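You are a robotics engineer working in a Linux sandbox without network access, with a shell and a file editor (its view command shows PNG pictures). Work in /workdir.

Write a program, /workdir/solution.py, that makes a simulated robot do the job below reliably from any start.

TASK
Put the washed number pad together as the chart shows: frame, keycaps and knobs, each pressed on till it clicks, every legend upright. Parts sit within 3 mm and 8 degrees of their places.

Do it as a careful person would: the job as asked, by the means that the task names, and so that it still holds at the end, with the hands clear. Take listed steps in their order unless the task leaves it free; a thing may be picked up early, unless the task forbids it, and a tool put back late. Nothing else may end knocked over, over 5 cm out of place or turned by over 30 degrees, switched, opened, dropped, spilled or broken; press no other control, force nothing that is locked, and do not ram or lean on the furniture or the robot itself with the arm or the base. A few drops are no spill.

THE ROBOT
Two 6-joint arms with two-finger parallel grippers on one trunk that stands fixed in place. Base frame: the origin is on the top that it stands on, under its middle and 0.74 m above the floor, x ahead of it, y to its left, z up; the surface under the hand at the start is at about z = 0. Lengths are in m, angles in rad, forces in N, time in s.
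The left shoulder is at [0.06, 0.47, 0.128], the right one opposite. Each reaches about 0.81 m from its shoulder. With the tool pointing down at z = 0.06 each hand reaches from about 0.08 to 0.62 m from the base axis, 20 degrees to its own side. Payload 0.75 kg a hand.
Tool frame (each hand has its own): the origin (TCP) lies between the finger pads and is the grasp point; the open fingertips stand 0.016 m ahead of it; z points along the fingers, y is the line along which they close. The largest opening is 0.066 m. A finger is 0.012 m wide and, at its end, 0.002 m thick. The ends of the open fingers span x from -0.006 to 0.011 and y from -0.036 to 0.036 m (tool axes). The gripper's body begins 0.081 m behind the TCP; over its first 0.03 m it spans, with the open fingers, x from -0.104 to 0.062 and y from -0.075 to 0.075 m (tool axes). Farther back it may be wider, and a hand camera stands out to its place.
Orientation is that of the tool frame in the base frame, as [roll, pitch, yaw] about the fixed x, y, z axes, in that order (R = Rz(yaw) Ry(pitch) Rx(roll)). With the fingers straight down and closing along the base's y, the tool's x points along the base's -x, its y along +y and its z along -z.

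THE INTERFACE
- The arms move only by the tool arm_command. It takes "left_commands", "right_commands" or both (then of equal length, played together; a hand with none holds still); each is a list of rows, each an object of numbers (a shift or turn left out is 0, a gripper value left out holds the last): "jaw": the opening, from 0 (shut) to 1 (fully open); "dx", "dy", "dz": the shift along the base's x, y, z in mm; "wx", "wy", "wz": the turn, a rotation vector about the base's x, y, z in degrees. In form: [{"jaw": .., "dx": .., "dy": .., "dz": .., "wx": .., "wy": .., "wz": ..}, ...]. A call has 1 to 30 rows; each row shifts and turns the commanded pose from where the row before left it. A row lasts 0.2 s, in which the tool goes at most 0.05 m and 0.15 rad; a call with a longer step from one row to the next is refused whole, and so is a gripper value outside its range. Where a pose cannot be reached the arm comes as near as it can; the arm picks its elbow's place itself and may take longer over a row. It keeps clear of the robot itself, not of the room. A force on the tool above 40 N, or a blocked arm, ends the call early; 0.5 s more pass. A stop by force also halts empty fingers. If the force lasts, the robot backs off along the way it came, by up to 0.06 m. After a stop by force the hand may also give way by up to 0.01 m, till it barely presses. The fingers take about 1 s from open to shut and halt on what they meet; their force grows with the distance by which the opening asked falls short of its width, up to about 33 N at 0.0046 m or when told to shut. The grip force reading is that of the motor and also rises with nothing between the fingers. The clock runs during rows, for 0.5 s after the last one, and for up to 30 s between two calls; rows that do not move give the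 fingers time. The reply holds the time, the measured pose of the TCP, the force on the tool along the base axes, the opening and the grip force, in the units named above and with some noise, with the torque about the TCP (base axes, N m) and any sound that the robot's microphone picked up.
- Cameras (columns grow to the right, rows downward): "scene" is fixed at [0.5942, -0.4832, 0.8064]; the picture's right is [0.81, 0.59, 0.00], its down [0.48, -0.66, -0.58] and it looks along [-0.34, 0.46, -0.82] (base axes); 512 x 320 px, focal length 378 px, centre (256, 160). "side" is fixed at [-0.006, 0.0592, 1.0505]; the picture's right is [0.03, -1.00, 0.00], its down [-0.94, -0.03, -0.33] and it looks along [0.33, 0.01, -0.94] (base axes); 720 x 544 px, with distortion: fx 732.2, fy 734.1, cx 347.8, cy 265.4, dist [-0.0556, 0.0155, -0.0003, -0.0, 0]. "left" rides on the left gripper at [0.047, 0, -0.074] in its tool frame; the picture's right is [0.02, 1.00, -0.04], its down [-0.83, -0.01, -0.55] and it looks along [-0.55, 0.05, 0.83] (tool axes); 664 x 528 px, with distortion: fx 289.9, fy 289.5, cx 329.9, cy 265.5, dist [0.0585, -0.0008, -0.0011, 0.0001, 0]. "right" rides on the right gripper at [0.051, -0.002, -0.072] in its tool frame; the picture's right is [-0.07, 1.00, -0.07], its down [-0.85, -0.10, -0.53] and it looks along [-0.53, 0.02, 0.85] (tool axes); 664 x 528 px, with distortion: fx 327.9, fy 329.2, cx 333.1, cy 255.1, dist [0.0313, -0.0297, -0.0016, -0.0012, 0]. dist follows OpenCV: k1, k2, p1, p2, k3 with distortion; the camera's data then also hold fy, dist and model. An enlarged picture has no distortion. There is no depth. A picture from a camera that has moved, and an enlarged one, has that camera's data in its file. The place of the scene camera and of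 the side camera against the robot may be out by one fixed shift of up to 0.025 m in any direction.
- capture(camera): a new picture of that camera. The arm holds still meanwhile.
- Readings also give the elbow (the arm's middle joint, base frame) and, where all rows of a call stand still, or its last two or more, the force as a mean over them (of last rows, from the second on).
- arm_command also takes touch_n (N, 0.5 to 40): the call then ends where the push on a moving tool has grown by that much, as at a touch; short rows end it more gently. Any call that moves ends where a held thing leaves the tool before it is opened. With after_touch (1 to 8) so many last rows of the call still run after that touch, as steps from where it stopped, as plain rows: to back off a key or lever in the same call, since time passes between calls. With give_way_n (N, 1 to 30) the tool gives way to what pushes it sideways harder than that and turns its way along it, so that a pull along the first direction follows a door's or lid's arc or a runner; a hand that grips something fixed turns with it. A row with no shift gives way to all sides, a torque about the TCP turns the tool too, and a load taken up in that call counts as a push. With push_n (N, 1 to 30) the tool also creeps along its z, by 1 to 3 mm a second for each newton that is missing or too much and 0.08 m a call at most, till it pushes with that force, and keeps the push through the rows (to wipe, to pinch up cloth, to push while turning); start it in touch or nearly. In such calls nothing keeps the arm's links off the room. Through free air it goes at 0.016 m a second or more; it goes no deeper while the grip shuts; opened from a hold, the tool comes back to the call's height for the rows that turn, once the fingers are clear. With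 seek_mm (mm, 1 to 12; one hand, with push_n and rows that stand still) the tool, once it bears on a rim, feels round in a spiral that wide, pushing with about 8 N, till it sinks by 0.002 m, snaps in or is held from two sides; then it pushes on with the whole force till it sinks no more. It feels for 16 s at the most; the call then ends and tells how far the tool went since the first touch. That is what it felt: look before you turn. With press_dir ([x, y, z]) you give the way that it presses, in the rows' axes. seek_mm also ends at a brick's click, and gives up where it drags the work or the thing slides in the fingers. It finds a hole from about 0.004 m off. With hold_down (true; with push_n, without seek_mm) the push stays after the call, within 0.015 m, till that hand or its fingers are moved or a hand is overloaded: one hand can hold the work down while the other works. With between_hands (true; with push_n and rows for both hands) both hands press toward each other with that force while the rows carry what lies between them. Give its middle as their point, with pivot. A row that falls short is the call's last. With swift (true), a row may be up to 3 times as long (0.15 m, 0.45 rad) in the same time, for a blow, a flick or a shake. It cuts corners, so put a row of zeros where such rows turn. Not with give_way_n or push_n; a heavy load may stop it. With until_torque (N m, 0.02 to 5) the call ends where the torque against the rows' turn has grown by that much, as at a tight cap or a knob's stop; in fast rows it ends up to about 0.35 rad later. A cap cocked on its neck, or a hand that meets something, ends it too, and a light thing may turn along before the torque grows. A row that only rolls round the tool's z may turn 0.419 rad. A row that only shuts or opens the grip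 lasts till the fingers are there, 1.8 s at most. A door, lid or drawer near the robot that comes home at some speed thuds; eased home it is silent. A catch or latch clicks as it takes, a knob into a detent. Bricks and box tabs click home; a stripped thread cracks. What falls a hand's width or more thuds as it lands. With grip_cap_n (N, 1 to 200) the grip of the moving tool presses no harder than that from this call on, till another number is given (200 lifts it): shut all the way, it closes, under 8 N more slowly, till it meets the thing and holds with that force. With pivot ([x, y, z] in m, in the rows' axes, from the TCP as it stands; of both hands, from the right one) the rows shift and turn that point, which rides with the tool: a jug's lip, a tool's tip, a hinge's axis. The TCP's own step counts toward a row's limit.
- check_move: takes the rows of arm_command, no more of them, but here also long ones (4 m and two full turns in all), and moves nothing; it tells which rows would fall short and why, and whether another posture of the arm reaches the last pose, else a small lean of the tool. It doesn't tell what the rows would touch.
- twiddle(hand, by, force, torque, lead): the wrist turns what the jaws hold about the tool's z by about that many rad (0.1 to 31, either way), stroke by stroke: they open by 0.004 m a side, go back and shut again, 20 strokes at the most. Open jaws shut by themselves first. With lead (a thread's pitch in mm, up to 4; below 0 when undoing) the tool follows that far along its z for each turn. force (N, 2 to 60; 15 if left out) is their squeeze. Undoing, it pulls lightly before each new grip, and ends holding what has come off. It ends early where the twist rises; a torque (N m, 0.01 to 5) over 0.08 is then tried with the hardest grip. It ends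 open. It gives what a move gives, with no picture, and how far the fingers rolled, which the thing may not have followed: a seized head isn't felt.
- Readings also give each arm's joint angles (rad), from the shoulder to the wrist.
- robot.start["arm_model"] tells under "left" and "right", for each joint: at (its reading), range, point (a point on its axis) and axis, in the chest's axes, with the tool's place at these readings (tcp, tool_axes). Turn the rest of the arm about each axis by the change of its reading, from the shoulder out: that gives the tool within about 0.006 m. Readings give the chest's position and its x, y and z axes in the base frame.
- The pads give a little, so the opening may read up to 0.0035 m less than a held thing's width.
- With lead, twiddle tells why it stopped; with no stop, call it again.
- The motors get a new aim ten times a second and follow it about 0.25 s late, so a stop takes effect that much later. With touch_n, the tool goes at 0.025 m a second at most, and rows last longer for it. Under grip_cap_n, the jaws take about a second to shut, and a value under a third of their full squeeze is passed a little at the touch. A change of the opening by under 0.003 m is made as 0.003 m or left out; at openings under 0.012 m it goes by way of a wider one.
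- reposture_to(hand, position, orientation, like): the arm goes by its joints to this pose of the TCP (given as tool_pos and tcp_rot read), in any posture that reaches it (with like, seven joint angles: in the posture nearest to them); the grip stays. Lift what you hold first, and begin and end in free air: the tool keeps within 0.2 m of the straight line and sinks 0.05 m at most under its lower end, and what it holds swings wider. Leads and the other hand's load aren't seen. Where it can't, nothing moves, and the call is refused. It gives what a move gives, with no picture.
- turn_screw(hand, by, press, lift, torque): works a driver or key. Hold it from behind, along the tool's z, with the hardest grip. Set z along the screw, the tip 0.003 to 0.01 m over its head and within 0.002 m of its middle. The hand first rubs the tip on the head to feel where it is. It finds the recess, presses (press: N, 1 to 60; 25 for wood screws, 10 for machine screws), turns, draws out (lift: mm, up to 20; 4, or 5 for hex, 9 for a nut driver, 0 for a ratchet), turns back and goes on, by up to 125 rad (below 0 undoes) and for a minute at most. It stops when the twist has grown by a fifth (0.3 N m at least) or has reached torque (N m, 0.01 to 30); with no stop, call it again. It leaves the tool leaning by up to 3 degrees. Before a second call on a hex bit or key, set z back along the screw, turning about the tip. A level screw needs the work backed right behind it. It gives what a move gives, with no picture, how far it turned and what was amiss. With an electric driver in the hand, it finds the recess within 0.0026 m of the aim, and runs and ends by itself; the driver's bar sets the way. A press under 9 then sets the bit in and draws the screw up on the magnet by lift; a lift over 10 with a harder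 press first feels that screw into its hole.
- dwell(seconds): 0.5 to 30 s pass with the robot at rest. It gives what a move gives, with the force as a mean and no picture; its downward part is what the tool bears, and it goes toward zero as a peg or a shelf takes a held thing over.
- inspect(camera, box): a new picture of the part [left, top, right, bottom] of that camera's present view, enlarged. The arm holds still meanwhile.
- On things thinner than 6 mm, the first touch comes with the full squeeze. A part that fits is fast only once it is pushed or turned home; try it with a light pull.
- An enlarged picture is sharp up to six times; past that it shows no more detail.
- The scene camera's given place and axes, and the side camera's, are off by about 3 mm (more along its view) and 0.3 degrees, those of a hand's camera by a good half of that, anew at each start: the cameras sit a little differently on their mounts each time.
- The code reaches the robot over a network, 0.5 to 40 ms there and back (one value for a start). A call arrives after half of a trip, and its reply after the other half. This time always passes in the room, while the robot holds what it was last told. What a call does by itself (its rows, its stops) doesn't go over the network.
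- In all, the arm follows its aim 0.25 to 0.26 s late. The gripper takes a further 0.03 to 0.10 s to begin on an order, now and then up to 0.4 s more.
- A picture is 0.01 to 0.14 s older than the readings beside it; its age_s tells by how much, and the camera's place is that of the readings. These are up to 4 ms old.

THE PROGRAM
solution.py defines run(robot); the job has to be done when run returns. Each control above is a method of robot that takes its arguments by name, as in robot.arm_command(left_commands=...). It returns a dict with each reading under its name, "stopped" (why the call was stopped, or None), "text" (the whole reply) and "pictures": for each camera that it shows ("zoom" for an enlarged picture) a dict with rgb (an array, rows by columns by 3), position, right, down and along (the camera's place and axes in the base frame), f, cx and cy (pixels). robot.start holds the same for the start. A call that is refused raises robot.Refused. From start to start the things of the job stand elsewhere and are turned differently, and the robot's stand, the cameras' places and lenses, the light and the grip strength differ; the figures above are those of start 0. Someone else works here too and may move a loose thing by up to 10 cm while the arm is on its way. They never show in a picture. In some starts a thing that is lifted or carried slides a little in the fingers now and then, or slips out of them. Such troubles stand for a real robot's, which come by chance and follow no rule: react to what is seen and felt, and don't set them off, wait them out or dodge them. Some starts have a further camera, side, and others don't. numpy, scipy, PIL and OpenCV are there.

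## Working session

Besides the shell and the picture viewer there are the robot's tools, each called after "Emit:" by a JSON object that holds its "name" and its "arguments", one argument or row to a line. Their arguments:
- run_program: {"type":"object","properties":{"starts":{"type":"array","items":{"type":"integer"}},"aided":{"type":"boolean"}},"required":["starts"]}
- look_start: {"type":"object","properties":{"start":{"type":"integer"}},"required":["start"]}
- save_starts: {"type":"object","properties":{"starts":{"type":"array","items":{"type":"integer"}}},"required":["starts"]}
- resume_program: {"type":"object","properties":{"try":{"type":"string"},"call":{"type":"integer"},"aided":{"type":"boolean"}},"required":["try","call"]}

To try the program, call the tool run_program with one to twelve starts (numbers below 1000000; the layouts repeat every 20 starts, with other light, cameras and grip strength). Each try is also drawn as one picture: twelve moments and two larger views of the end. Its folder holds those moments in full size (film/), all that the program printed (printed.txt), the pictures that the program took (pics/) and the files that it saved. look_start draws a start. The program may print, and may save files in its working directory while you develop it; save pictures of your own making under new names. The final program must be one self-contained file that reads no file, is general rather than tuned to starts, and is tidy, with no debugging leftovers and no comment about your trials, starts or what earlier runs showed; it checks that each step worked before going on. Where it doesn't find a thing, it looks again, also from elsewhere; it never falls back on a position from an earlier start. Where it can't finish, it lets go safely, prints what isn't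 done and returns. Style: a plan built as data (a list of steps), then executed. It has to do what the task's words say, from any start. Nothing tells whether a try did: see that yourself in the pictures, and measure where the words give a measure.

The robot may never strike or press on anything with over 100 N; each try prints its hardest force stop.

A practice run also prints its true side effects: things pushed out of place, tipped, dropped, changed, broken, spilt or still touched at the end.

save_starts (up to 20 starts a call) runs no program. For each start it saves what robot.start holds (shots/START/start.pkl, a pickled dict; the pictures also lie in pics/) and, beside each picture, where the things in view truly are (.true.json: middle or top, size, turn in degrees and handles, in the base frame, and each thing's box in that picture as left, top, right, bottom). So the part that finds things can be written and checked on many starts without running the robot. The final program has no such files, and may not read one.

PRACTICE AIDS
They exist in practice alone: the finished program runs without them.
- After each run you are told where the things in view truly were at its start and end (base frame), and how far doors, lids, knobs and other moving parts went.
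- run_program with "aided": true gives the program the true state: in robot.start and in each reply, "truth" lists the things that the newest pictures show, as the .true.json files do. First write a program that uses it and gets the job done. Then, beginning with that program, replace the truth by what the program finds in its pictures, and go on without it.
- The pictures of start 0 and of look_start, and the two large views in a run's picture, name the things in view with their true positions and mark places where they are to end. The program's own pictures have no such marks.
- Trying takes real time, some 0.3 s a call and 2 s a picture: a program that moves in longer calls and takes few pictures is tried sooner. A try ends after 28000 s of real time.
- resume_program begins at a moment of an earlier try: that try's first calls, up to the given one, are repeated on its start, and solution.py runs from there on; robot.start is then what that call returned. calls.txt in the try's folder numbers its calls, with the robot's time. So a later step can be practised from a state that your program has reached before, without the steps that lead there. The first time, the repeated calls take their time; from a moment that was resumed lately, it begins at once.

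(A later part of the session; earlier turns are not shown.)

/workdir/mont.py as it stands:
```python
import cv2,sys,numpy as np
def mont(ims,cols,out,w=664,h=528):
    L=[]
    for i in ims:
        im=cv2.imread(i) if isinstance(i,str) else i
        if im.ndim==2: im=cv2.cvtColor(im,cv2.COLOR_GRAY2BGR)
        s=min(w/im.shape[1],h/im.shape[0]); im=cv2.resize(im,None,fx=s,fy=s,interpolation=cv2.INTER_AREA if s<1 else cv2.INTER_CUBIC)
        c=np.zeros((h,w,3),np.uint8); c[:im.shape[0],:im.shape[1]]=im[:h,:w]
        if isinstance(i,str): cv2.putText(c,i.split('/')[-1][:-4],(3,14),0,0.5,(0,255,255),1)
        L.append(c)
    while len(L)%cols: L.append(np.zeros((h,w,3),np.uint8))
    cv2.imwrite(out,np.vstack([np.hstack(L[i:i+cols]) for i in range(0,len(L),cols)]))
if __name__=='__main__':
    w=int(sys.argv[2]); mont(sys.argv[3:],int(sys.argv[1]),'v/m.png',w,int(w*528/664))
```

View /workdir/v/m.png

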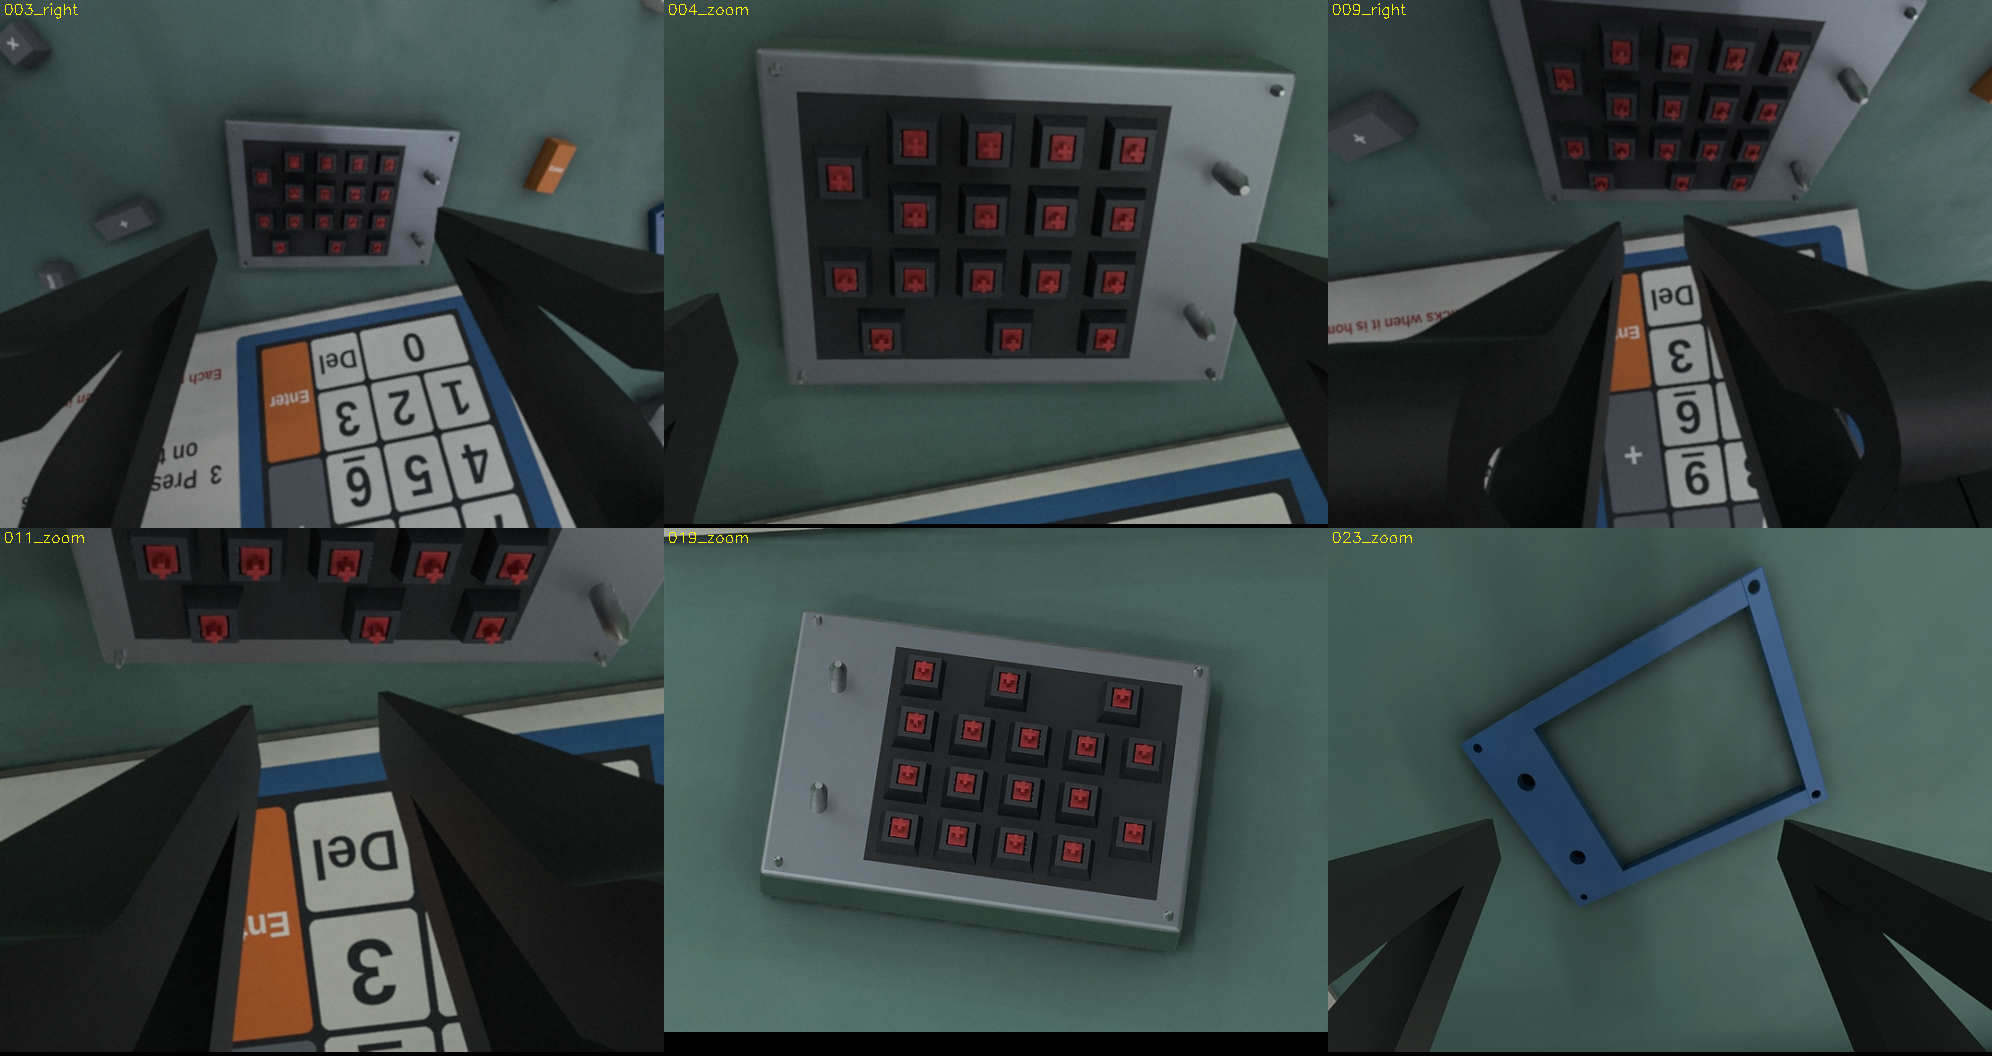

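```bash
cd /workdir; mkdir -p dev; cat > dev/base0.py <<'EOF'
import numpy as np, pickle, time, os, cv2
from scipy.spatial.transform import Rotation as Rot
UP=np.array([0,0,1.0])
def rot(v): return Rot.from_rotvec(v).as_matrix()
def rotvec(R): return Rot.from_matrix(R).as_rotvec()
def rz(a): return rot([0,0,a])
def pose(R=np.eye(3),p=(0,0,0)):
    T=np.eye(4); T[:3,:3]=R; T[:3,3]=p; return T
def inv(T): return pose(T[:3,:3].T,-T[:3,:3].T@T[:3,3])
def act(T,P): return np.asarray(P,float)@T[:3,:3].T+T[:3,3]
def wrap(a): return (a+np.pi)%(2*np.pi)-np.pi
DOWN=np.diag([-1.0,1,-1])
def down(yaw,tilt=0): return rz(yaw)@rot([0,tilt,0])@DOWN
class Kin:
    def __init__(s,start,hand):
        m=start['arm_model'][hand]; use=[0,1,3,4,5,6]; c=np.array(start['chest position'])
        s.at=np.array(m['at'])[use]; s.range=np.array(m['range'])[use]
        s.point=np.array(m['point'])[use]+c; s.axis=np.array(m['axis'])[use]
        s.axis/=np.linalg.norm(s.axis,axis=1)[:,None]
        s.home=pose(Rot.from_matrix(np.array(m['tool_axes']).T).as_matrix(),np.array(m['tcp'])+c)
        s.shoulder=s.point[1]; e=s.point[2]-s.point[1]; f=s.point[4]-s.point[2]
        s.l1=np.linalg.norm(e); s.l2=np.linalg.norm(f); s.l3=np.linalg.norm(s.home[:3,3]-s.point[4])
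        s.bend=np.arccos(e[2]/s.l1)-s.at[1]
        s.sign=np.sign(s.axis[0][2])
    def fk(s,q,full=False):
        T=np.eye(4); P=[];A=[]
        for a,p,d in zip(s.axis,s.point,q-s.at):
            P.append(act(T,p));A.append(T[:3,:3]@a)
            R=rot(a*d); T=T@pose(R,p-R@p)
        return (T@s.home,np.array(P),np.array(A)) if full else T@s.home
    def ik(s,T,margin=0.03):
        w=T[:3,3]-s.l3*T[:3,2]-s.shoulder
        az=np.arctan2(w[1],w[0]); r=np.hypot(w[0],w[1]); d=np.linalg.norm(w)
        c=(d*d-s.l1**2-s.l2**2)/(2*s.l1*s.l2)
        if not -1<c<np.cos(0.25): return None
        el=np.arccos(c); up=np.arctan2(r,w[2])-np.arctan2(s.l2*np.sin(el),s.l1+s.l2*c)
        F=rz(az)@rot([0,up+el,0]); M=F.T@T[:3,:3]
        q5=np.arctan2(M[1,2],M[0,2]); q6=np.arccos(np.clip(M[2,2],-1,1)); q7=np.arctan2(M[2,1],-M[2,0])
        q=np.array([az*s.sign,up-s.bend,el+s.bend,q5*s.sign,q6,q7*s.sign])
        if np.any(q<s.range[:,0]+margin) or np.any(q>s.range[:,1]-margin): return None
        return q
class Rig:
    def __init__(s,robot):
        s.robot=robot; s.r=robot.start; s.log=[]; s.n=0
        s.kin={h:Kin(robot.start,h) for h in ('left','right')}
        s.cmd={h:s.T(h) for h in s.kin}
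        s.cam={h:inv(s.T(h))@campose(robot.start['pictures'][h]) for h in s.kin}
        s.truth=robot.start.get('truth')
    def T(s,h): return pose(Rot.from_euler('xyz',s.r[h+'_tcp_rot']).as_matrix(),s.r[h+'_tool_pos'])
    def q(s,h): return np.array(s.r[h+'_joint angles'])[[0,1,3,4,5,6]]
    def call(s,name,tag=None,**k):
        r=getattr(s.robot,name)(**k); s.n+=1
        if 'left_tool_pos' in r: s.r=r
        if 'truth' in r: s.truth=r['truth']
        extra=[l for l in r['text'].split('\n') if not l.startswith(('t:','left_','right_','chest','taken')) and 'joints allow' not in l and 'times;' not in l]
        if extra or r['stopped']: print('  [%d]'%s.n,name,r['stopped'],extra)
        s.log.append(dict(n=s.n,name=name,tag=tag,args=k,read={a:b for a,b in s.r.items() if a not in('pictures','truth')},cmd={h:T.copy() for h,T in s.cmd.items()},truth=r.get('truth'),
            pic={c:{a:b for a,b in p.items() if a!='rgb'} for c,p in r.get('pictures',{}).items()}))
        return r
    def rows(s,T0,Ts):
        out=[]
        for T in Ts:
            v=list((T[:3,3]-T0[:3,3])*1000)+list(np.degrees(rotvec(T[:3,:3]@T0[:3,:3].T)))
            out.append(dict(zip(('dx','dy','dz','wx','wy','wz'),map(float,v)))); T0=T
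        return out
    def play(s,h,Ts,jaw=None,hold=0,tag=None,**k):
        rows=s.rows(s.cmd[h],list(Ts)+[Ts[-1]]*hold)
        if jaw is not None: rows[0]['jaw']=float(jaw)
        for i in range(0,len(rows),30): r=s.call('arm_command',tag=tag,**{h+'_commands':rows[i:i+30]},**k)
        s.cmd[h]=Ts[-1].copy()
        if r['stopped'] or 'out of reach' in r['text']: s.cmd[h]=s.T(h)
        return r
    def line(s,h,T,step=0.04,**k):
        T0=s.cmd[h]; d=T[:3,3]-T0[:3,3]; w=rotvec(T[:3,:3]@T0[:3,:3].T)
        n=int(max(1,np.ceil(np.linalg.norm(d)/step),np.ceil(np.linalg.norm(w)/0.13)))
        return s.play(h,[pose(rot(w*u)@T0[:3,:3],T0[:3,3]+d*u) for u in np.arange(1,n+1)/n],**k)
    def swing(s,h,T,**k):
        K=s.kin[h]; q0=K.ik(s.cmd[h],-1); q1=K.ik(T)
        if q0 is None: q0=s.q(h)
        for n in range(1,200):
            Ts=[K.fk(q0+(q1-q0)*u) for u in np.arange(1,n)/n]+[T]
            R=s.rows(s.cmd[h],Ts)
            if all(np.linalg.norm([r['dx'],r['dy'],r['dz']])<45 and np.linalg.norm([r['wx'],r['wy'],r['wz']])<8.3 for r in R): break
        return s.play(h,Ts,**k)
    def thing(s,name): return [t for t in s.truth if t['name'].startswith(name)][0]
    def zoom(s,h,pts,tag=None,grow=1.0):
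        p=s.robot.start['pictures'][h]; C=s.T(h)@s.cam[h] if h in s.cam else campose(p)
        X=act(inv(C),pts); uv=X[:,:2]/X[:,2:]*p['f']+[p['cx'],p['cy']]
        H,W=p['rgb'].shape[:2]; c=(uv.max(0)+uv.min(0))/2; e=(uv.max(0)-uv.min(0))*grow
        k=np.clip(max(e[0]/W,e[1]/H),1/6,1); w,hh=W*k,H*k
        l=np.clip(c[0]-w/2,0,W-w); t=np.clip(c[1]-hh/2,0,H-hh)
        return s.call('inspect',tag=tag,camera=h,box=[int(l),int(t),int(l+w),int(t+hh)])['pictures']['zoom']
    def save(s): pickle.dump(dict(log=s.log,cam=s.cam,start={k:v for k,v in s.robot.start.items() if k!='pictures'}),open('log.pkl','wb'))
def campose(p): return pose(Rot.from_matrix(np.array([p['right'],p['down'],p['along']]).T).as_matrix(),p['position'])
def ball(c,r): return np.array(c)+r*np.array([[1,0,0],[-1,0,0],[0,1,0],[0,-1,0],[.7,.7,0],[-.7,.7,0],[.7,-.7,0],[-.7,-.7,0]])
EOF
python3 - <<'EOF'
import sys; sys.path.insert(0,'/workdir/dev')
from base0 import *
st=pickle.load(open('/workdir/shots/0/start.pkl','rb'))
L=pickle.load(open('/workdir/runs/002_start0/log.pkl','rb'))
np.set_printoptions(precision=4,suppress=True)
for h in ('left','right'):
    K=Kin(st,h); print(K.l1,K.l2,K.l3,K.bend)
    for n,k,r in L:
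        if 't' in r:
            q=np.array(r[h+'_joint angles'])[[0,1,3,4,5,6]]
            T=pose(Rot.from_euler('xyz',r[h+'_tcp_rot']).as_matrix(),r[h+'_tool_pos'])
            F=K.fk(q); q2=K.ik(T)
            print((F[:3,3]-T[:3,3])*1000,np.degrees(rotvec(F[:3,:3]@T[:3,:3].T)),None if q2 is None else q2-q)
EOF
```

```text
0.305880548580651 0.2999809327273985 0.19972213197339947 0.19592200323500233
[0.1925 0.0534 0.2209] [ 0.0095 -0.1041  0.088 ] [-0.0001  0.0004  0.0003  0.0006  0.0001 -0.0007]
[-0.1068 -0.0057 -0.2519] [-0.0138 -0.0136  0.0929] [ 0.      0.0004 -0.0012 -0.0005  0.0005 -0.0006]
[-0.1068 -0.0057 -0.2519] [-0.0141  0.101   0.0929] [ 0.0006 -0.0008 -0.     -0.0014 -0.0013 -0.    ]
[-0.1068 -0.0057 -0.2519] [-0.0141  0.101   0.0929] [ 0.0006 -0.0008 -0.     -0.0014 -0.0013 -0.    ]
[-0.1068  0.0943 -0.2519] [-0.0141  0.101   0.0929] [ 0.0009 -0.0006 -0.0002 -0.0014 -0.0013  0.0003]
[-0.1068  0.0943 -0.2519] [-0.0141  0.101   0.0929] [ 0.0009 -0.0006 -0.0002 -0.0014 -0.0013  0.0003]
[0.493  0.4149 0.5044] [-0.0424 -0.1172 -0.0229] [ 0.0013  0.0006  0.0009 -0.0004 -0.0001  0.0028]
[ 0.1351 -0.3575  0.3939] [ 0.0189  0.0134 -0.009 ] [-0.0008 -0.0007  0.0025 -0.     -0.0028  0.0003]
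0.3058656894782414 0.2999722987210653 0.19972205686903988 0.19603609540352618
[-0.369   0.0505  0.0233] [ 0.0796 -0.0317  0.0394] [-0.0005  0.0015 -0.002  -0.0009  0.0016  0.001 ]
[ 0.0351 -0.0789  0.3531] [0.1066 0.0248 0.0437] None
[ 0.3087  0.0005 -0.5362] [-0.0139 -0.0247 -0.11  ] None
[-0.0075 -0.0827  0.3819] [-0.0046 -0.1055  0.087 ] [-0.0003  0.0014 -0.0019  0.0011  0.0014  0.0013]
[ 0.7332 -0.0833  0.2223] [-0.0224 -0.027  -0.1129] [ 0.0013 -0.0015  0.0025 -0.0002 -0.0015  0.001 ]
[ 0.0025  0.4998 -0.0166] [0.0021 0.0448 0.0514] [-0.0002 -0.0013  0.0019 -0.0022 -0.0004  0.003 ]
[-0.1078  0.1775 -0.1169] [ 0.0353  0.0407 -0.0204] [-0.0001 -0.0005  0.0004 -0.0018  0.0001  0.0013]
[-0.1078  0.1775 -0.1169] [ 0.0353  0.0407 -0.0204] [-0.0001 -0.0005  0.0004 -0.0018  0.0001  0.0013]
```

```bash
cd /workdir; cat > dev/e1.py <<'EOF'
def run(robot):
    g=Rig(robot); rng=np.random.default_rng(1)
    pad=np.array(g.thing('number pad')['centre'])
    park={'left':pose(down(0),[0.3,0.47,0.25]),'right':pose(down(0),[0.3,-0.47,0.25])}
    for h in park: g.swing(h,park[h])
    for c in ('side','scene'):
        g.zoom(c,ball(pad,0.085),tag='fixed')
        g.zoom(c,ball(g.thing('top frame')['centre'],0.085),tag='fixedframe')
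    for h in ('right','left'):
        K=g.kin[h]; n=0; p0=robot.start['pictures'][h]
        while n<40:
            near=n<22
            p=pad+rng.uniform(-1,1,3)*([0.06,0.06,0] if near else [0.15,0.35,0]); p[2]=rng.uniform(0.075,0.15) if near else rng.uniform(0.08,0.25)
            if p[0]>0.33: continue
            T=pose(rot(np.r_[rng.normal(0,0.15,2),0])@down(rng.uniform(-np.pi,np.pi)),p)
            if K.ik(T,0.1) is None: continue
            X=act(inv(T@g.cam[h]),ball(pad,0.06)); uv=X[:,:2]/X[:,2:]*p0['f']+[p0['cx'],p0['cy']]
            if X[:,2].min()<0.03 or uv.min()<0 or uv[:,0].max()>664 or uv[:,1].mean()>200: continue
            g.swing(h,T,hold=3,tag='go'); n+=1
            g.zoom(h,ball(pad,0.085),tag='pad',grow=1.25)
        az=np.arctan2(*(pad-K.shoulder)[1::-1])
        T=pose(down(az+0.3),pad+rz(az+0.3)@[0.01,0,0]+[0,0,0.05])
        g.swing(h,T,tag='go'); g.zoom(h,ball(pad,0.085),tag='step')
        for i in range(3):
            g.play(h,[g.cmd[h]],tag='wait'); g.zoom(h,ball(pad,0.085),tag='step')
        for d in [(1,0,0)]*4+[(-1,0,0)]*5+[(0,1,0)]*4+[(0,-1,0)]*5+[(0,0,-1)]*4+[(0,0,1)]*5+[(0,0,10),(0,0,-10),(0,0,0),(0,0,0)]:
            T=g.cmd[h].copy(); T[:3,3]+=rz(az)@np.array(d)*0.001
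            g.play(h,[T],hold=2,tag='small'); g.zoom(h,ball(pad,0.085),tag='step')
        T=g.cmd[h].copy(); T[2,3]+=0.05; g.line(h,T)
        g.swing(h,park[h])
    g.save()
EOF
cat dev/base0.py dev/e1.py > solution.py
```

```text
(no output)
```

Emit:
{"name": "run_program", "arguments": {
  "starts": [2,18],
  "aided": true
}}

```text
start 2: the program ran to its end; ended at 387 s after 316 calls; force stops 0; side effects: none; picture: runs/003_start2/film.png
truly, at the start (base frame, m): number pad middle [0.286, 0.012, 0.014], turned -98.0 degrees; top frame middle [0.316, 0.204, -0.001], turned -90.0 degrees; num lock keycap middle [0.203, -0.305, 0.001], turned 77.0 degrees; divide keycap middle [0.268, 0.091, 0.001], turned -104.0 degrees; times keycap middle [0.377, -0.023, 0.001], turned 168.0 degrees; minus keycap middle [0.254, -0.211, 0.001], turned -48.0 degrees; seven keycap middle [0.128, 0.08, 0.001], turned 42.0 degrees; eight keycap middle [0.183, -0.069, 0.001], turned 166.0 degrees; nine keycap middle [0.223, 0.099, 0.001], turned -131.0 degrees; plus keycap middle [0.152, -0.339, 0.001], turned -137.0 degrees; four keycap middle [0.108, -0.196, 0.001], turned 61.0 degrees; five keycap middle [0.249, -0.16, 0.001], turned 61.0 degrees; six keycap middle [0.047, 0.321, 0.001], turned -150.0 degrees; one keycap middle [0.075, -0.036, 0.001], turned -141.0 degrees; two keycap middle [0.312, -0.124, 0.001], turned 20.0 degrees; three keycap middle [0.235, 0.377, 0.001], turned 15.0 degrees
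truly, at the end (base frame, m): number pad middle [0.286, 0.012, 0.014], turned -98.0 degrees; top frame middle [0.316, 0.204, -0.001], turned -90.0 degrees; num lock keycap middle [0.203, -0.305, 0.001], turned 77.0 degrees; divide keycap middle [0.268, 0.091, 0.001], turned -104.0 degrees; times keycap middle [0.377, -0.023, 0.001], turned 168.0 degrees; minus keycap middle [0.254, -0.211, 0.001], turned -48.0 degrees; seven keycap middle [0.128, 0.08, 0.001], turned 42.0 degrees; eight keycap middle [0.183, -0.069, 0.001], turned 166.0 degrees; nine keycap middle [0.223, 0.099, 0.001], turned -131.0 degrees; plus keycap middle [0.152, -0.339, 0.001], turned -137.0 degrees; four keycap middle [0.108, -0.196, 0.001], turned 61.0 degrees; five keycap middle [0.249, -0.16, 0.001], turned 61.0 degrees; six keycap middle [0.047, 0.321, 0.001], turned -150.0 degrees; one keycap middle [0.075, -0.036, 0.001], turned -141.0 degrees; two keycap middle [0.312, -0.124, 0.001], turned 20.0 degrees; three keycap middle [0.235, 0.377, 0.001], turned 15.0 degrees

start 18: the program ran to its end; ended at 411 s after 317 calls; force stops 0; side effects: none; picture: runs/003_start18/film.png
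truly, at the start (base frame, m): number pad middle [0.263, -0.015, 0.017], turned -88.0 degrees; top frame middle [0.071, 0.159, 0.002], turned 170.0 degrees; num lock keycap middle [0.333, 0.196, 0.004], turned -4.0 degrees; divide keycap middle [0.204, -0.155, 0.004], turned 125.0 degrees; times keycap middle [0.138, 0.048, 0.004], turned 31.0 degrees; minus keycap middle [0.328, 0.074, 0.004], turned 14.0 degrees; seven keycap middle [0.172, -0.195, 0.004], turned -102.0 degrees; eight keycap middle [0.081, 0.026, 0.004], turned -110.0 degrees; nine keycap middle [0.274, -0.196, 0.004], turned -76.0 degrees; plus keycap middle [0.358, -0.072, 0.004], turned 163.0 degrees; four keycap middle [0.031, -0.231, 0.004], turned -168.0 degrees; five keycap middle [0.248, -0.333, 0.004], turned 88.0 degrees; six keycap middle [0.019, 0.277, 0.004], turned 122.0 degrees; one keycap middle [0.332, -0.125, 0.004], turned 126.0 degrees; two keycap middle [0.17, 0.33, 0.004], turned 54.0 degrees; three keycap middle [0.094, -0.16, 0.004], turned 142.0 degrees
truly, at the end (base frame, m): number pad middle [0.263, -0.015, 0.017], turned -88.0 degrees; top frame middle [0.071, 0.159, 0.002], turned 170.0 degrees; num lock keycap middle [0.333, 0.196, 0.004], turned -4.0 degrees; divide keycap middle [0.204, -0.155, 0.004], turned 125.0 degrees; times keycap middle [0.138, 0.048, 0.004], turned 31.0 degrees; minus keycap middle [0.239, 0.079, 0.004], turned 5.0 degrees; seven keycap middle [0.172, -0.195, 0.004], turned -102.0 degrees; eight keycap middle [0.081, 0.026, 0.004], turned -110.0 degrees; nine keycap middle [0.274, -0.196, 0.004], turned -76.0 degrees; plus keycap middle [0.358, -0.072, 0.004], turned 163.0 degrees; four keycap middle [0.031, -0.231, 0.004], turned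 -168.0 degrees; five keycap middle [0.248, -0.333, 0.004], turned 88.0 degrees; six keycap middle [0.019, 0.277, 0.004], turned 122.0 degrees; one keycap middle [0.332, -0.125, 0.004], turned 126.0 degrees; two keycap middle [0.17, 0.33, 0.004], turned 54.0 degrees; three keycap middle [0.094, -0.16, 0.004], turned 142.0 degrees
```

```bash
cd /workdir; ls -la runs runs/*/ | head -60
```

```text
runs:
total 20
drwxr-xr-x 5 agent agent 4096 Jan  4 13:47 .
drwxr-xr-x 8 agent agent 4096 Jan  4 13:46 ..
drwxr-xr-x 4 agent agent 4096 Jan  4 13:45 002_start0
drwxr-xr-x 4 agent agent 4096 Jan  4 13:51 003_start18
drwxr-xr-x 4 agent agent 4096 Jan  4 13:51 003_start2

runs/002_start0/:
total 15656
drwxr-xr-x 4 agent agent     4096 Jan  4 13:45 .
drwxr-xr-x 5 agent agent     4096 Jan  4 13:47 ..
-rw-r--r-- 1 agent agent      429 Jan  1  1970 calls.txt
drwxr-xr-x 2 agent agent     4096 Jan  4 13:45 film
-rw-r--r-- 1 agent agent  1033455 Jan  1  1970 film.png
-rw-r--r-- 1 agent agent 14944492 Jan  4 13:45 log.pkl
drwxr-xr-x 2 agent agent     4096 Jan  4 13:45 pics
-rw-r--r-- 1 agent agent    21560 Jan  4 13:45 printed.txt
-rw-r--r-- 1 agent agent     2666 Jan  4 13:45 solution.py

runs/003_start18/:
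total 2652
drwxr-xr-x 4 agent agent    4096 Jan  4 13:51 .
drwxr-xr-x 5 agent agent    4096 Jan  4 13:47 ..
-rw-r--r-- 1 agent agent    6819 Jan  1  1970 calls.txt
drwxr-xr-x 2 agent agent    4096 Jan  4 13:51 film
-rw-r--r-- 1 agent agent 1282587 Jan  1  1970 film.png
-rw-r--r-- 1 agent agent 1384536 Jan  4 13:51 log.pkl
drwxr-xr-x 2 agent agent   12288 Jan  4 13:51 pics
-rw-r--r-- 1 agent agent       0 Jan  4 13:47 printed.txt
-rw-r--r-- 1 agent agent    7530 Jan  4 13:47 solution.py

runs/003_start2/:
total 2596
drwxr-xr-x 4 agent agent    4096 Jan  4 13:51 .
drwxr-xr-x 5 agent agent    4096 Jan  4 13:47 ..
-rw-r--r-- 1 agent agent    6795 Jan  1  1970 calls.txt
drwxr-xr-x 2 agent agent    4096 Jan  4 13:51 film
-rw-r--r-- 1 agent agent 1244905 Jan  1  1970 film.png
-rw-r--r-- 1 agent agent 1372059 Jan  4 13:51 log.pkl
drwxr-xr-x 2 agent agent   12288 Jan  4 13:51 pics
-rw-r--r-- 1 agent agent       0 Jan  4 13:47 printed.txt
-rw-r--r-- 1 agent agent    7530 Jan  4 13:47 solution.py
```

```bash
cd /workdir; df -h . /tmp; du -sh runs/*; P=runs/003_start2/pics; ls $P | grep png | head -30; python3 mont.py 4 500 $(ls $P/*zoom.png | head -16)
```

```text
Filesystem      Size  Used Avail Use% Mounted on
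/dev/vda        252G  1.7G   80G   2% /
/dev/vda        252G  1.7G   80G   2% /
26M	runs/002_start0
80M	runs/003_start18
73M	runs/003_start2
000_left.png
000_right.png
000_scene.png
000_side.png
003_zoom.png
004_zoom.png
005_zoom.png
006_zoom.png
009_zoom.png
011_zoom.png
014_zoom.png
016_zoom.png
019_zoom.png
021_zoom.png
023_zoom.png
026_zoom.png
028_zoom.png
031_zoom.png
033_zoom.png
035_zoom.png
038_zoom.png
042_zoom.png
046_zoom.png
048_zoom.png
051_zoom.png
054_zoom.png
058_zoom.png
060_zoom.png
063_zoom.png
065_zoom.png
```

View /workdir/v/m.png

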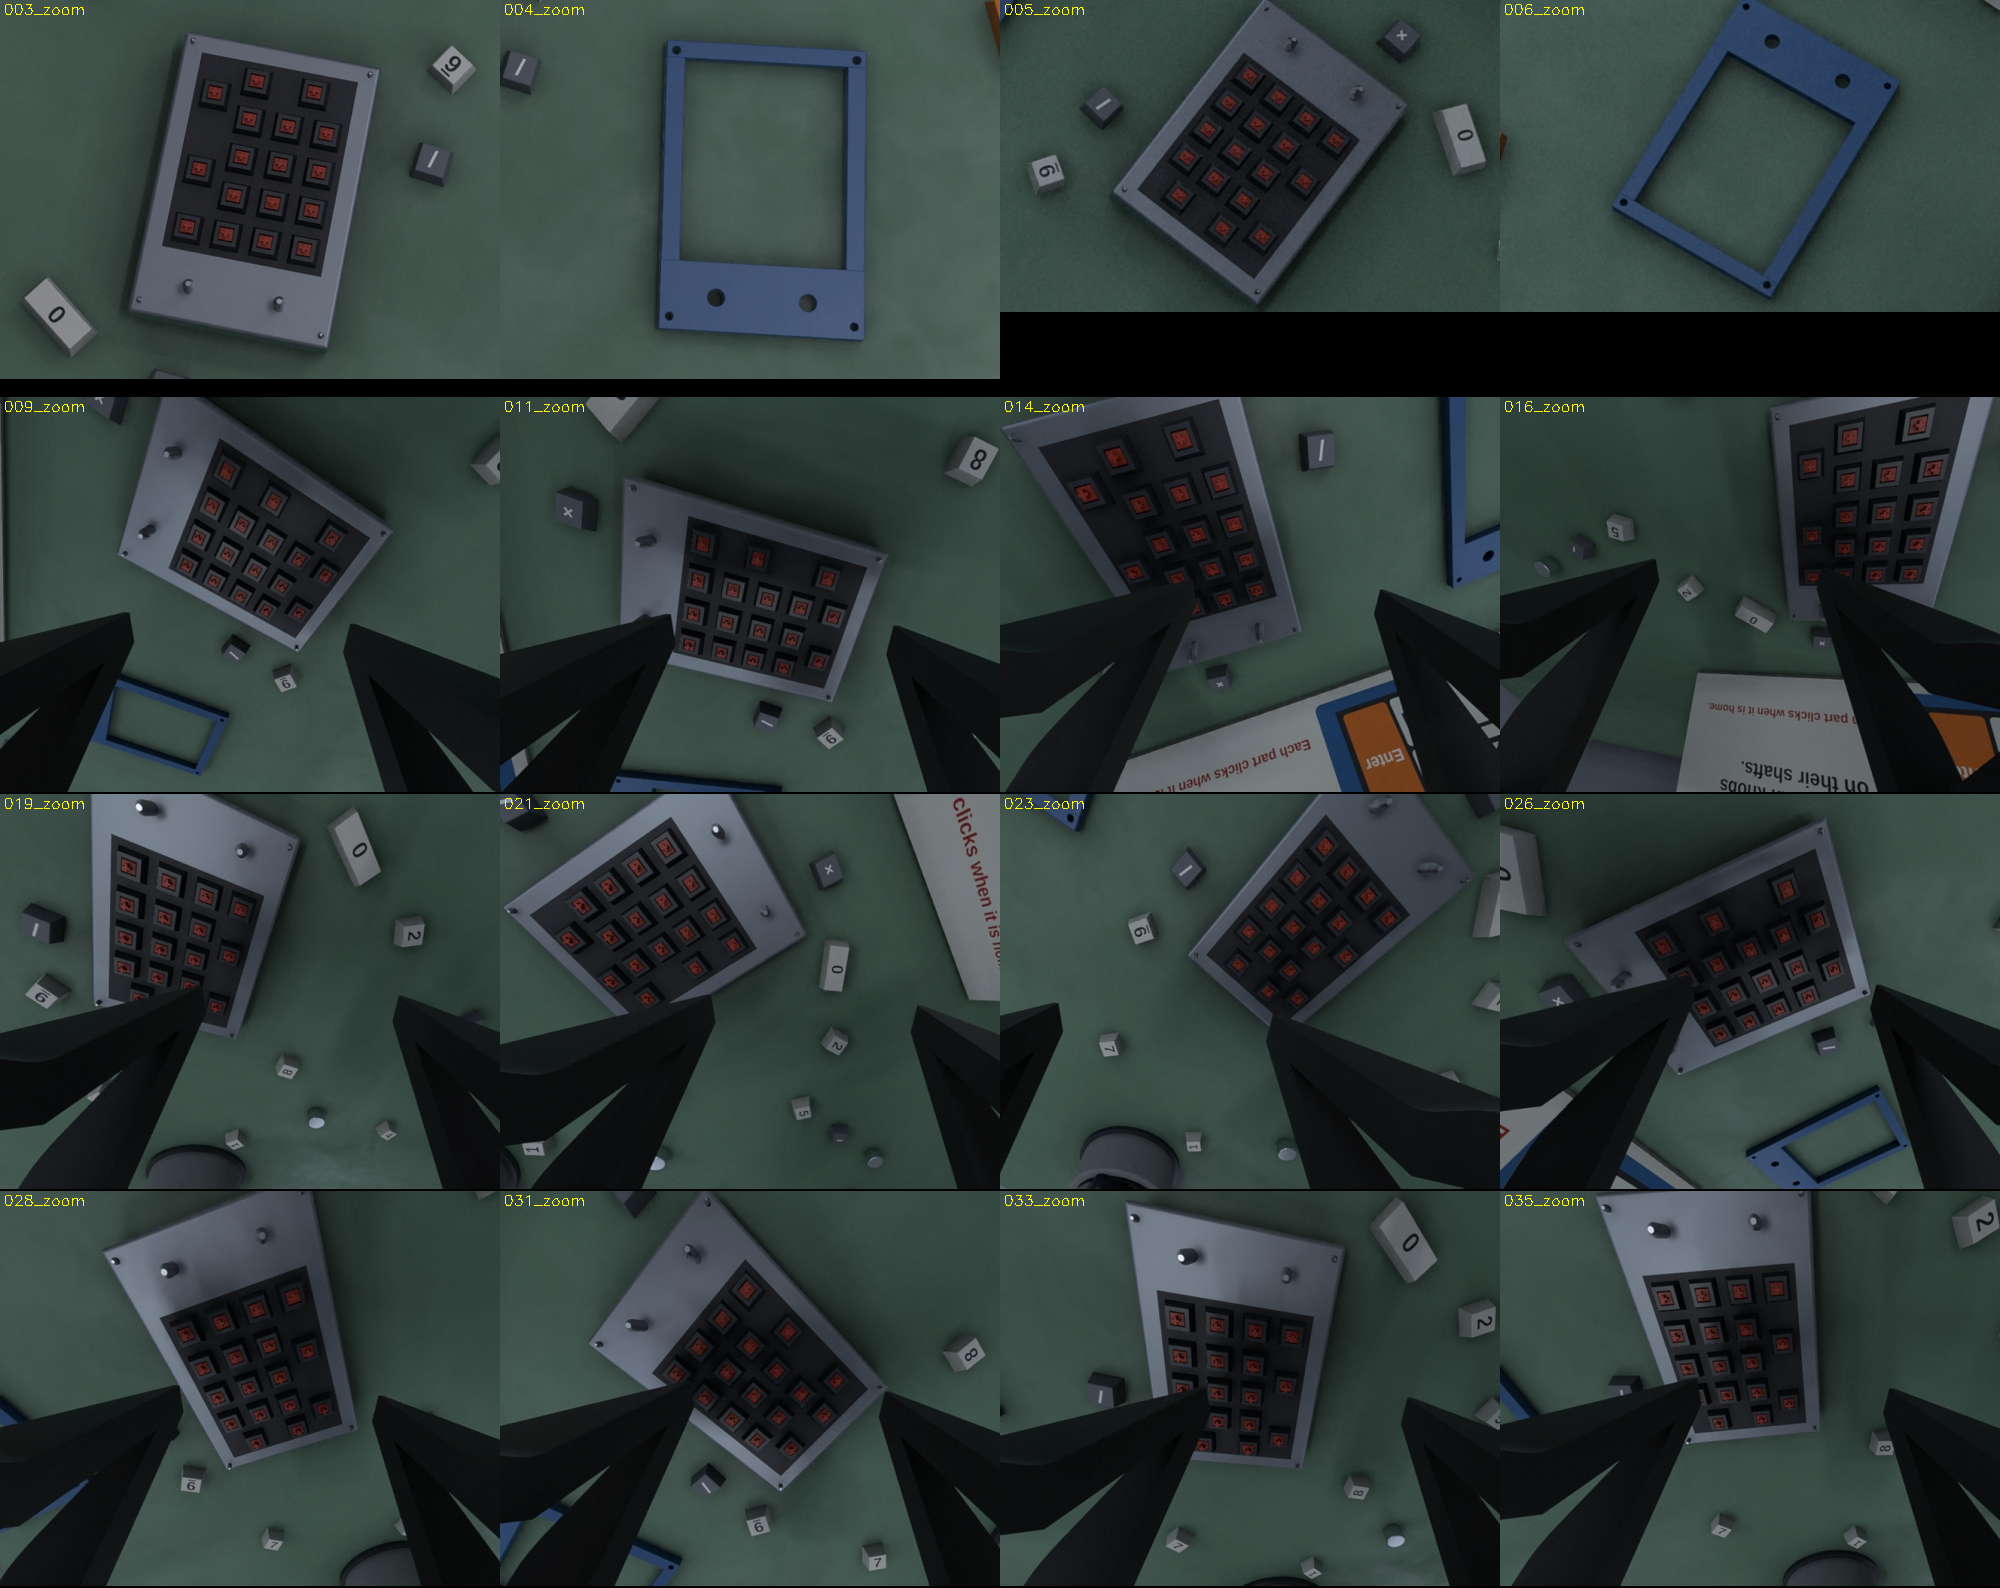

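```bash
cd /workdir; cat > dev/an.py <<'EOF'
import sys,json,glob; sys.path.insert(0,'/workdir/dev'); sys.path.insert(0,'/workdir')
from base0 import *
from mont import mont
from scipy.optimize import least_squares
np.set_printoptions(precision=3,suppress=True,linewidth=200)
def load(run):
    D=pickle.load(open(f'/workdir/runs/{run}/log.pkl','rb'))
    for e in D['log']:
        for c,p in e['pic'].items():
            p['file']=f"/workdir/runs/{run}/pics/{e['n']:03d}_{c}.png"; e['p']=p
    return D
def img(p): return cv2.imread(p['file'])[:,:,::-1]
def proj(p,X): return X[...,:2]/X[...,2:]*p['f']+[p['cx'],p['cy']]
U=0.01905
KEYS={'num':(0,0),'div':(1,0),'times':(2,0),'minus':(3,0),'7':(0,1),'8':(1,1),'9':(2,1),'plus':(3,1.5),'4':(0,2),'5':(1,2),'6':(2,2),'1':(0,3),'2':(1,3),'3':(2,3),'enter':(3,3.5),'0':(.5,4),'del':(2,4)}
KXY=np.array([[(c-1.5)*U,(2-r)*U] for c,r in KEYS.values()])
def redblobs(im):
    f=cv2.GaussianBlur(im.astype(np.float32),(0,0),1.0)
    m=((f[...,0]>1.7*f[...,1])&(f[...,0]>1.5*f[...,2])&(f[...,0]>25)).astype(np.uint8)
    m=cv2.morphologyEx(m,cv2.MORPH_CLOSE,np.ones((3,3)))
    cs,_=cv2.findContours(m,cv2.RETR_EXTERNAL,cv2.CHAIN_APPROX_NONE); out=[]
    for c in cs:
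        M=cv2.moments(cv2.convexHull(c))
        if M['m00']>30: out.append([M['m10']/M['m00'],M['m01']/M['m00']])
    return np.array(out).reshape(-1,2)
def rectify(p,im,T,z,x0,x1,y0,y1,res):
    xs=np.arange(x0,x1,res); ys=np.arange(y1,y0,-res)
    X=np.stack(list(np.meshgrid(xs,ys))+[np.full((len(ys),len(xs)),z)],-1)
    uv=proj(p,act(T,X)).astype(np.float32)
    return cv2.remap(im,uv[...,0],uv[...,1],cv2.INTER_LINEAR)
def sample(f,uv): return cv2.remap(f,uv[...,0].astype(np.float32),uv[...,1].astype(np.float32),cv2.INTER_LINEAR,borderMode=cv2.BORDER_REPLICATE)
def find_edges(p,f,T,P,N,r):
    """f scalar image rising along N (3D in-plane normal)."""
    D=np.cross(N,UP); uv=proj(p,act(T,P)); t=proj(p,act(T,P+D*1e-4))-uv; t/=np.linalg.norm(t,axis=1)[:,None]
    n=np.c_[t[:,1],-t[:,0]]; n*=np.sign(((proj(p,act(T,P+N*1e-4))-uv)*n).sum(1))[:,None]
    k=np.arange(-r-1,r+2); prof=sum(sample(f,uv[:,None]+k[None,:,None]*n[:,None]+j*t[:,None]) for j in (-2,-1,0,1,2))/5
    g=prof[:,2:]-prof[:,:-2]; i=np.clip(g.argmax(1),1,2*r-1); a=np.arange(len(P))
    l,c,rr=g[a,i-1],g[a,i],g[a,i+1]; off=i-r+np.clip(0.5*(l-rr)/np.minimum(l-2*c+rr,-1e-6),-1,1)
    ok=(uv[:,0]>3)&(uv[:,1]>3)&(uv[:,0]<f.shape[1]-4)&(uv[:,1]<f.shape[0]-4)
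    return uv+off[:,None]*n,n,c*ok
def rect(x0,x1,y0,y1,z,step):
    P=[];N=[]
    for a,b,n in (((x0,y0),(x1,y0),(0,-1)),((x1,y0),(x1,y1),(1,0)),((x1,y1),(x0,y1),(0,1)),((x0,y1),(x0,y0),(-1,0))):
        a=np.array(a);b=np.array(b);k=step if isinstance(step,int) else max(2,int(np.linalg.norm(b-a)/step))
        for u in (np.arange(k)+1)/(k+1): P.append([*(a+(b-a)*u),z]);N.append([*n,0])
    return np.array(P),np.array(N,float)
def bump(T,x): return T@pose(rot(x[:3]),x[3:6])
EOF
cat > dev/a1.py <<'EOF'
from an import *
for run in ('003_start2','003_start18'):
    D=load(run); th=D['start']['truth'][0]; s=th['size'][1]/0.1355
    W=pose(rz(np.radians(th['yaw'])),[*th['centre'][:2],th['foot_top_z'][0]])@pose(p=[0,-0.0105*s,0])
    out=[];ims=[]
    for e in D['log']:
        if e['tag'] not in('pad','step','fixed'): continue
        p=e['p']; im=img(p); B=redblobs(im); C=campose(p)
        ray=np.c_[(B-[p['cx'],p['cy']])/p['f'],np.ones(len(B))]@C[:3,:3].T
        G=C[:3,3]+ray*((W[2,3]+0.026-C[2,3])/ray[:,2])[:,None]; G=act(inv(W),G)[:,:2]/s
        keep=np.linalg.norm(G,axis=1)<0.12; G=G[keep];B=B[keep]
        if len(G)<7: print('few',e['n']);continue
        best=max(((np.exp(-(np.linalg.norm(KXY[:,None]-((G@rz(a)[:2,:2]*k)-g@rz(a)[:2,:2]*k+kk),axis=2).min(1)/0.004)**2).sum(),i,j,a,k) for i,g in enumerate(G[:6]) for j,kk in enumerate(KXY) for a in(-.06,0,.06) for k in (0.93,1,1.07)))
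        _,i,j,a,k=best; G=G@rz(a)[:2,:2]*k; G=G-G[i]+KXY[j]; d=np.linalg.norm(KXY[:,None]-G,axis=2); ok=d.min(1)<0.005
        obj=np.c_[KXY,np.full(17,0.026)][ok]; uv=B[d.argmin(1)][ok]
        T=inv(C)@W; T[:3,3]/=s
        r=least_squares(lambda x:(proj(p,act(bump(T,x),obj))-uv).ravel(),np.zeros(6),loss='soft_l1',x_scale=[1,1,1,.1,.1,.1]); T=bump(T,r.x)
        out.append((e['n'],T)); 
        if e['tag']!='step': ims.append(rectify(p,im,T,0.018,-.06,.06,-.07,.09,0.0002))
    pickle.dump(out,open(f'/workdir/v/{run}_p0.pkl','wb')); print(len(out))
    cv2.imwrite(f'/workdir/v/{run}_med.png',np.clip(np.median(ims,0)[:,:,::-1]*2,0,255))
mont(['/workdir/v/003_start2_med.png','/workdir/v/003_start18_med.png'],2,'/workdir/v/m.png',600,800)
EOF
cd dev; time python3 a1.py
```

```text
[ WARN:0@0.492] global loadsave.cpp:275 findDecoder imread_('/workdir/runs/003_start2/pics/008_zoom.png'): can't open/read file: check file path/integrity
Traceback (most recent call last):
  File "/workdir/dev/a1.py", line 8, in <module>
    p=e['p']; im=img(p); B=redblobs(im); C=campose(p)
                 ~~~^^^
  File "/workdir/dev/an.py", line 12, in img
    def img(p): return cv2.imread(p['file'])[:,:,::-1]
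                       ~~~~~~~~~~~~~~~~~~~~~^^^^^^^^^^
TypeError: 'NoneType' object is not subscriptable

real	0m0.635s
user	0m0.628s
sys	0m0.128s
```

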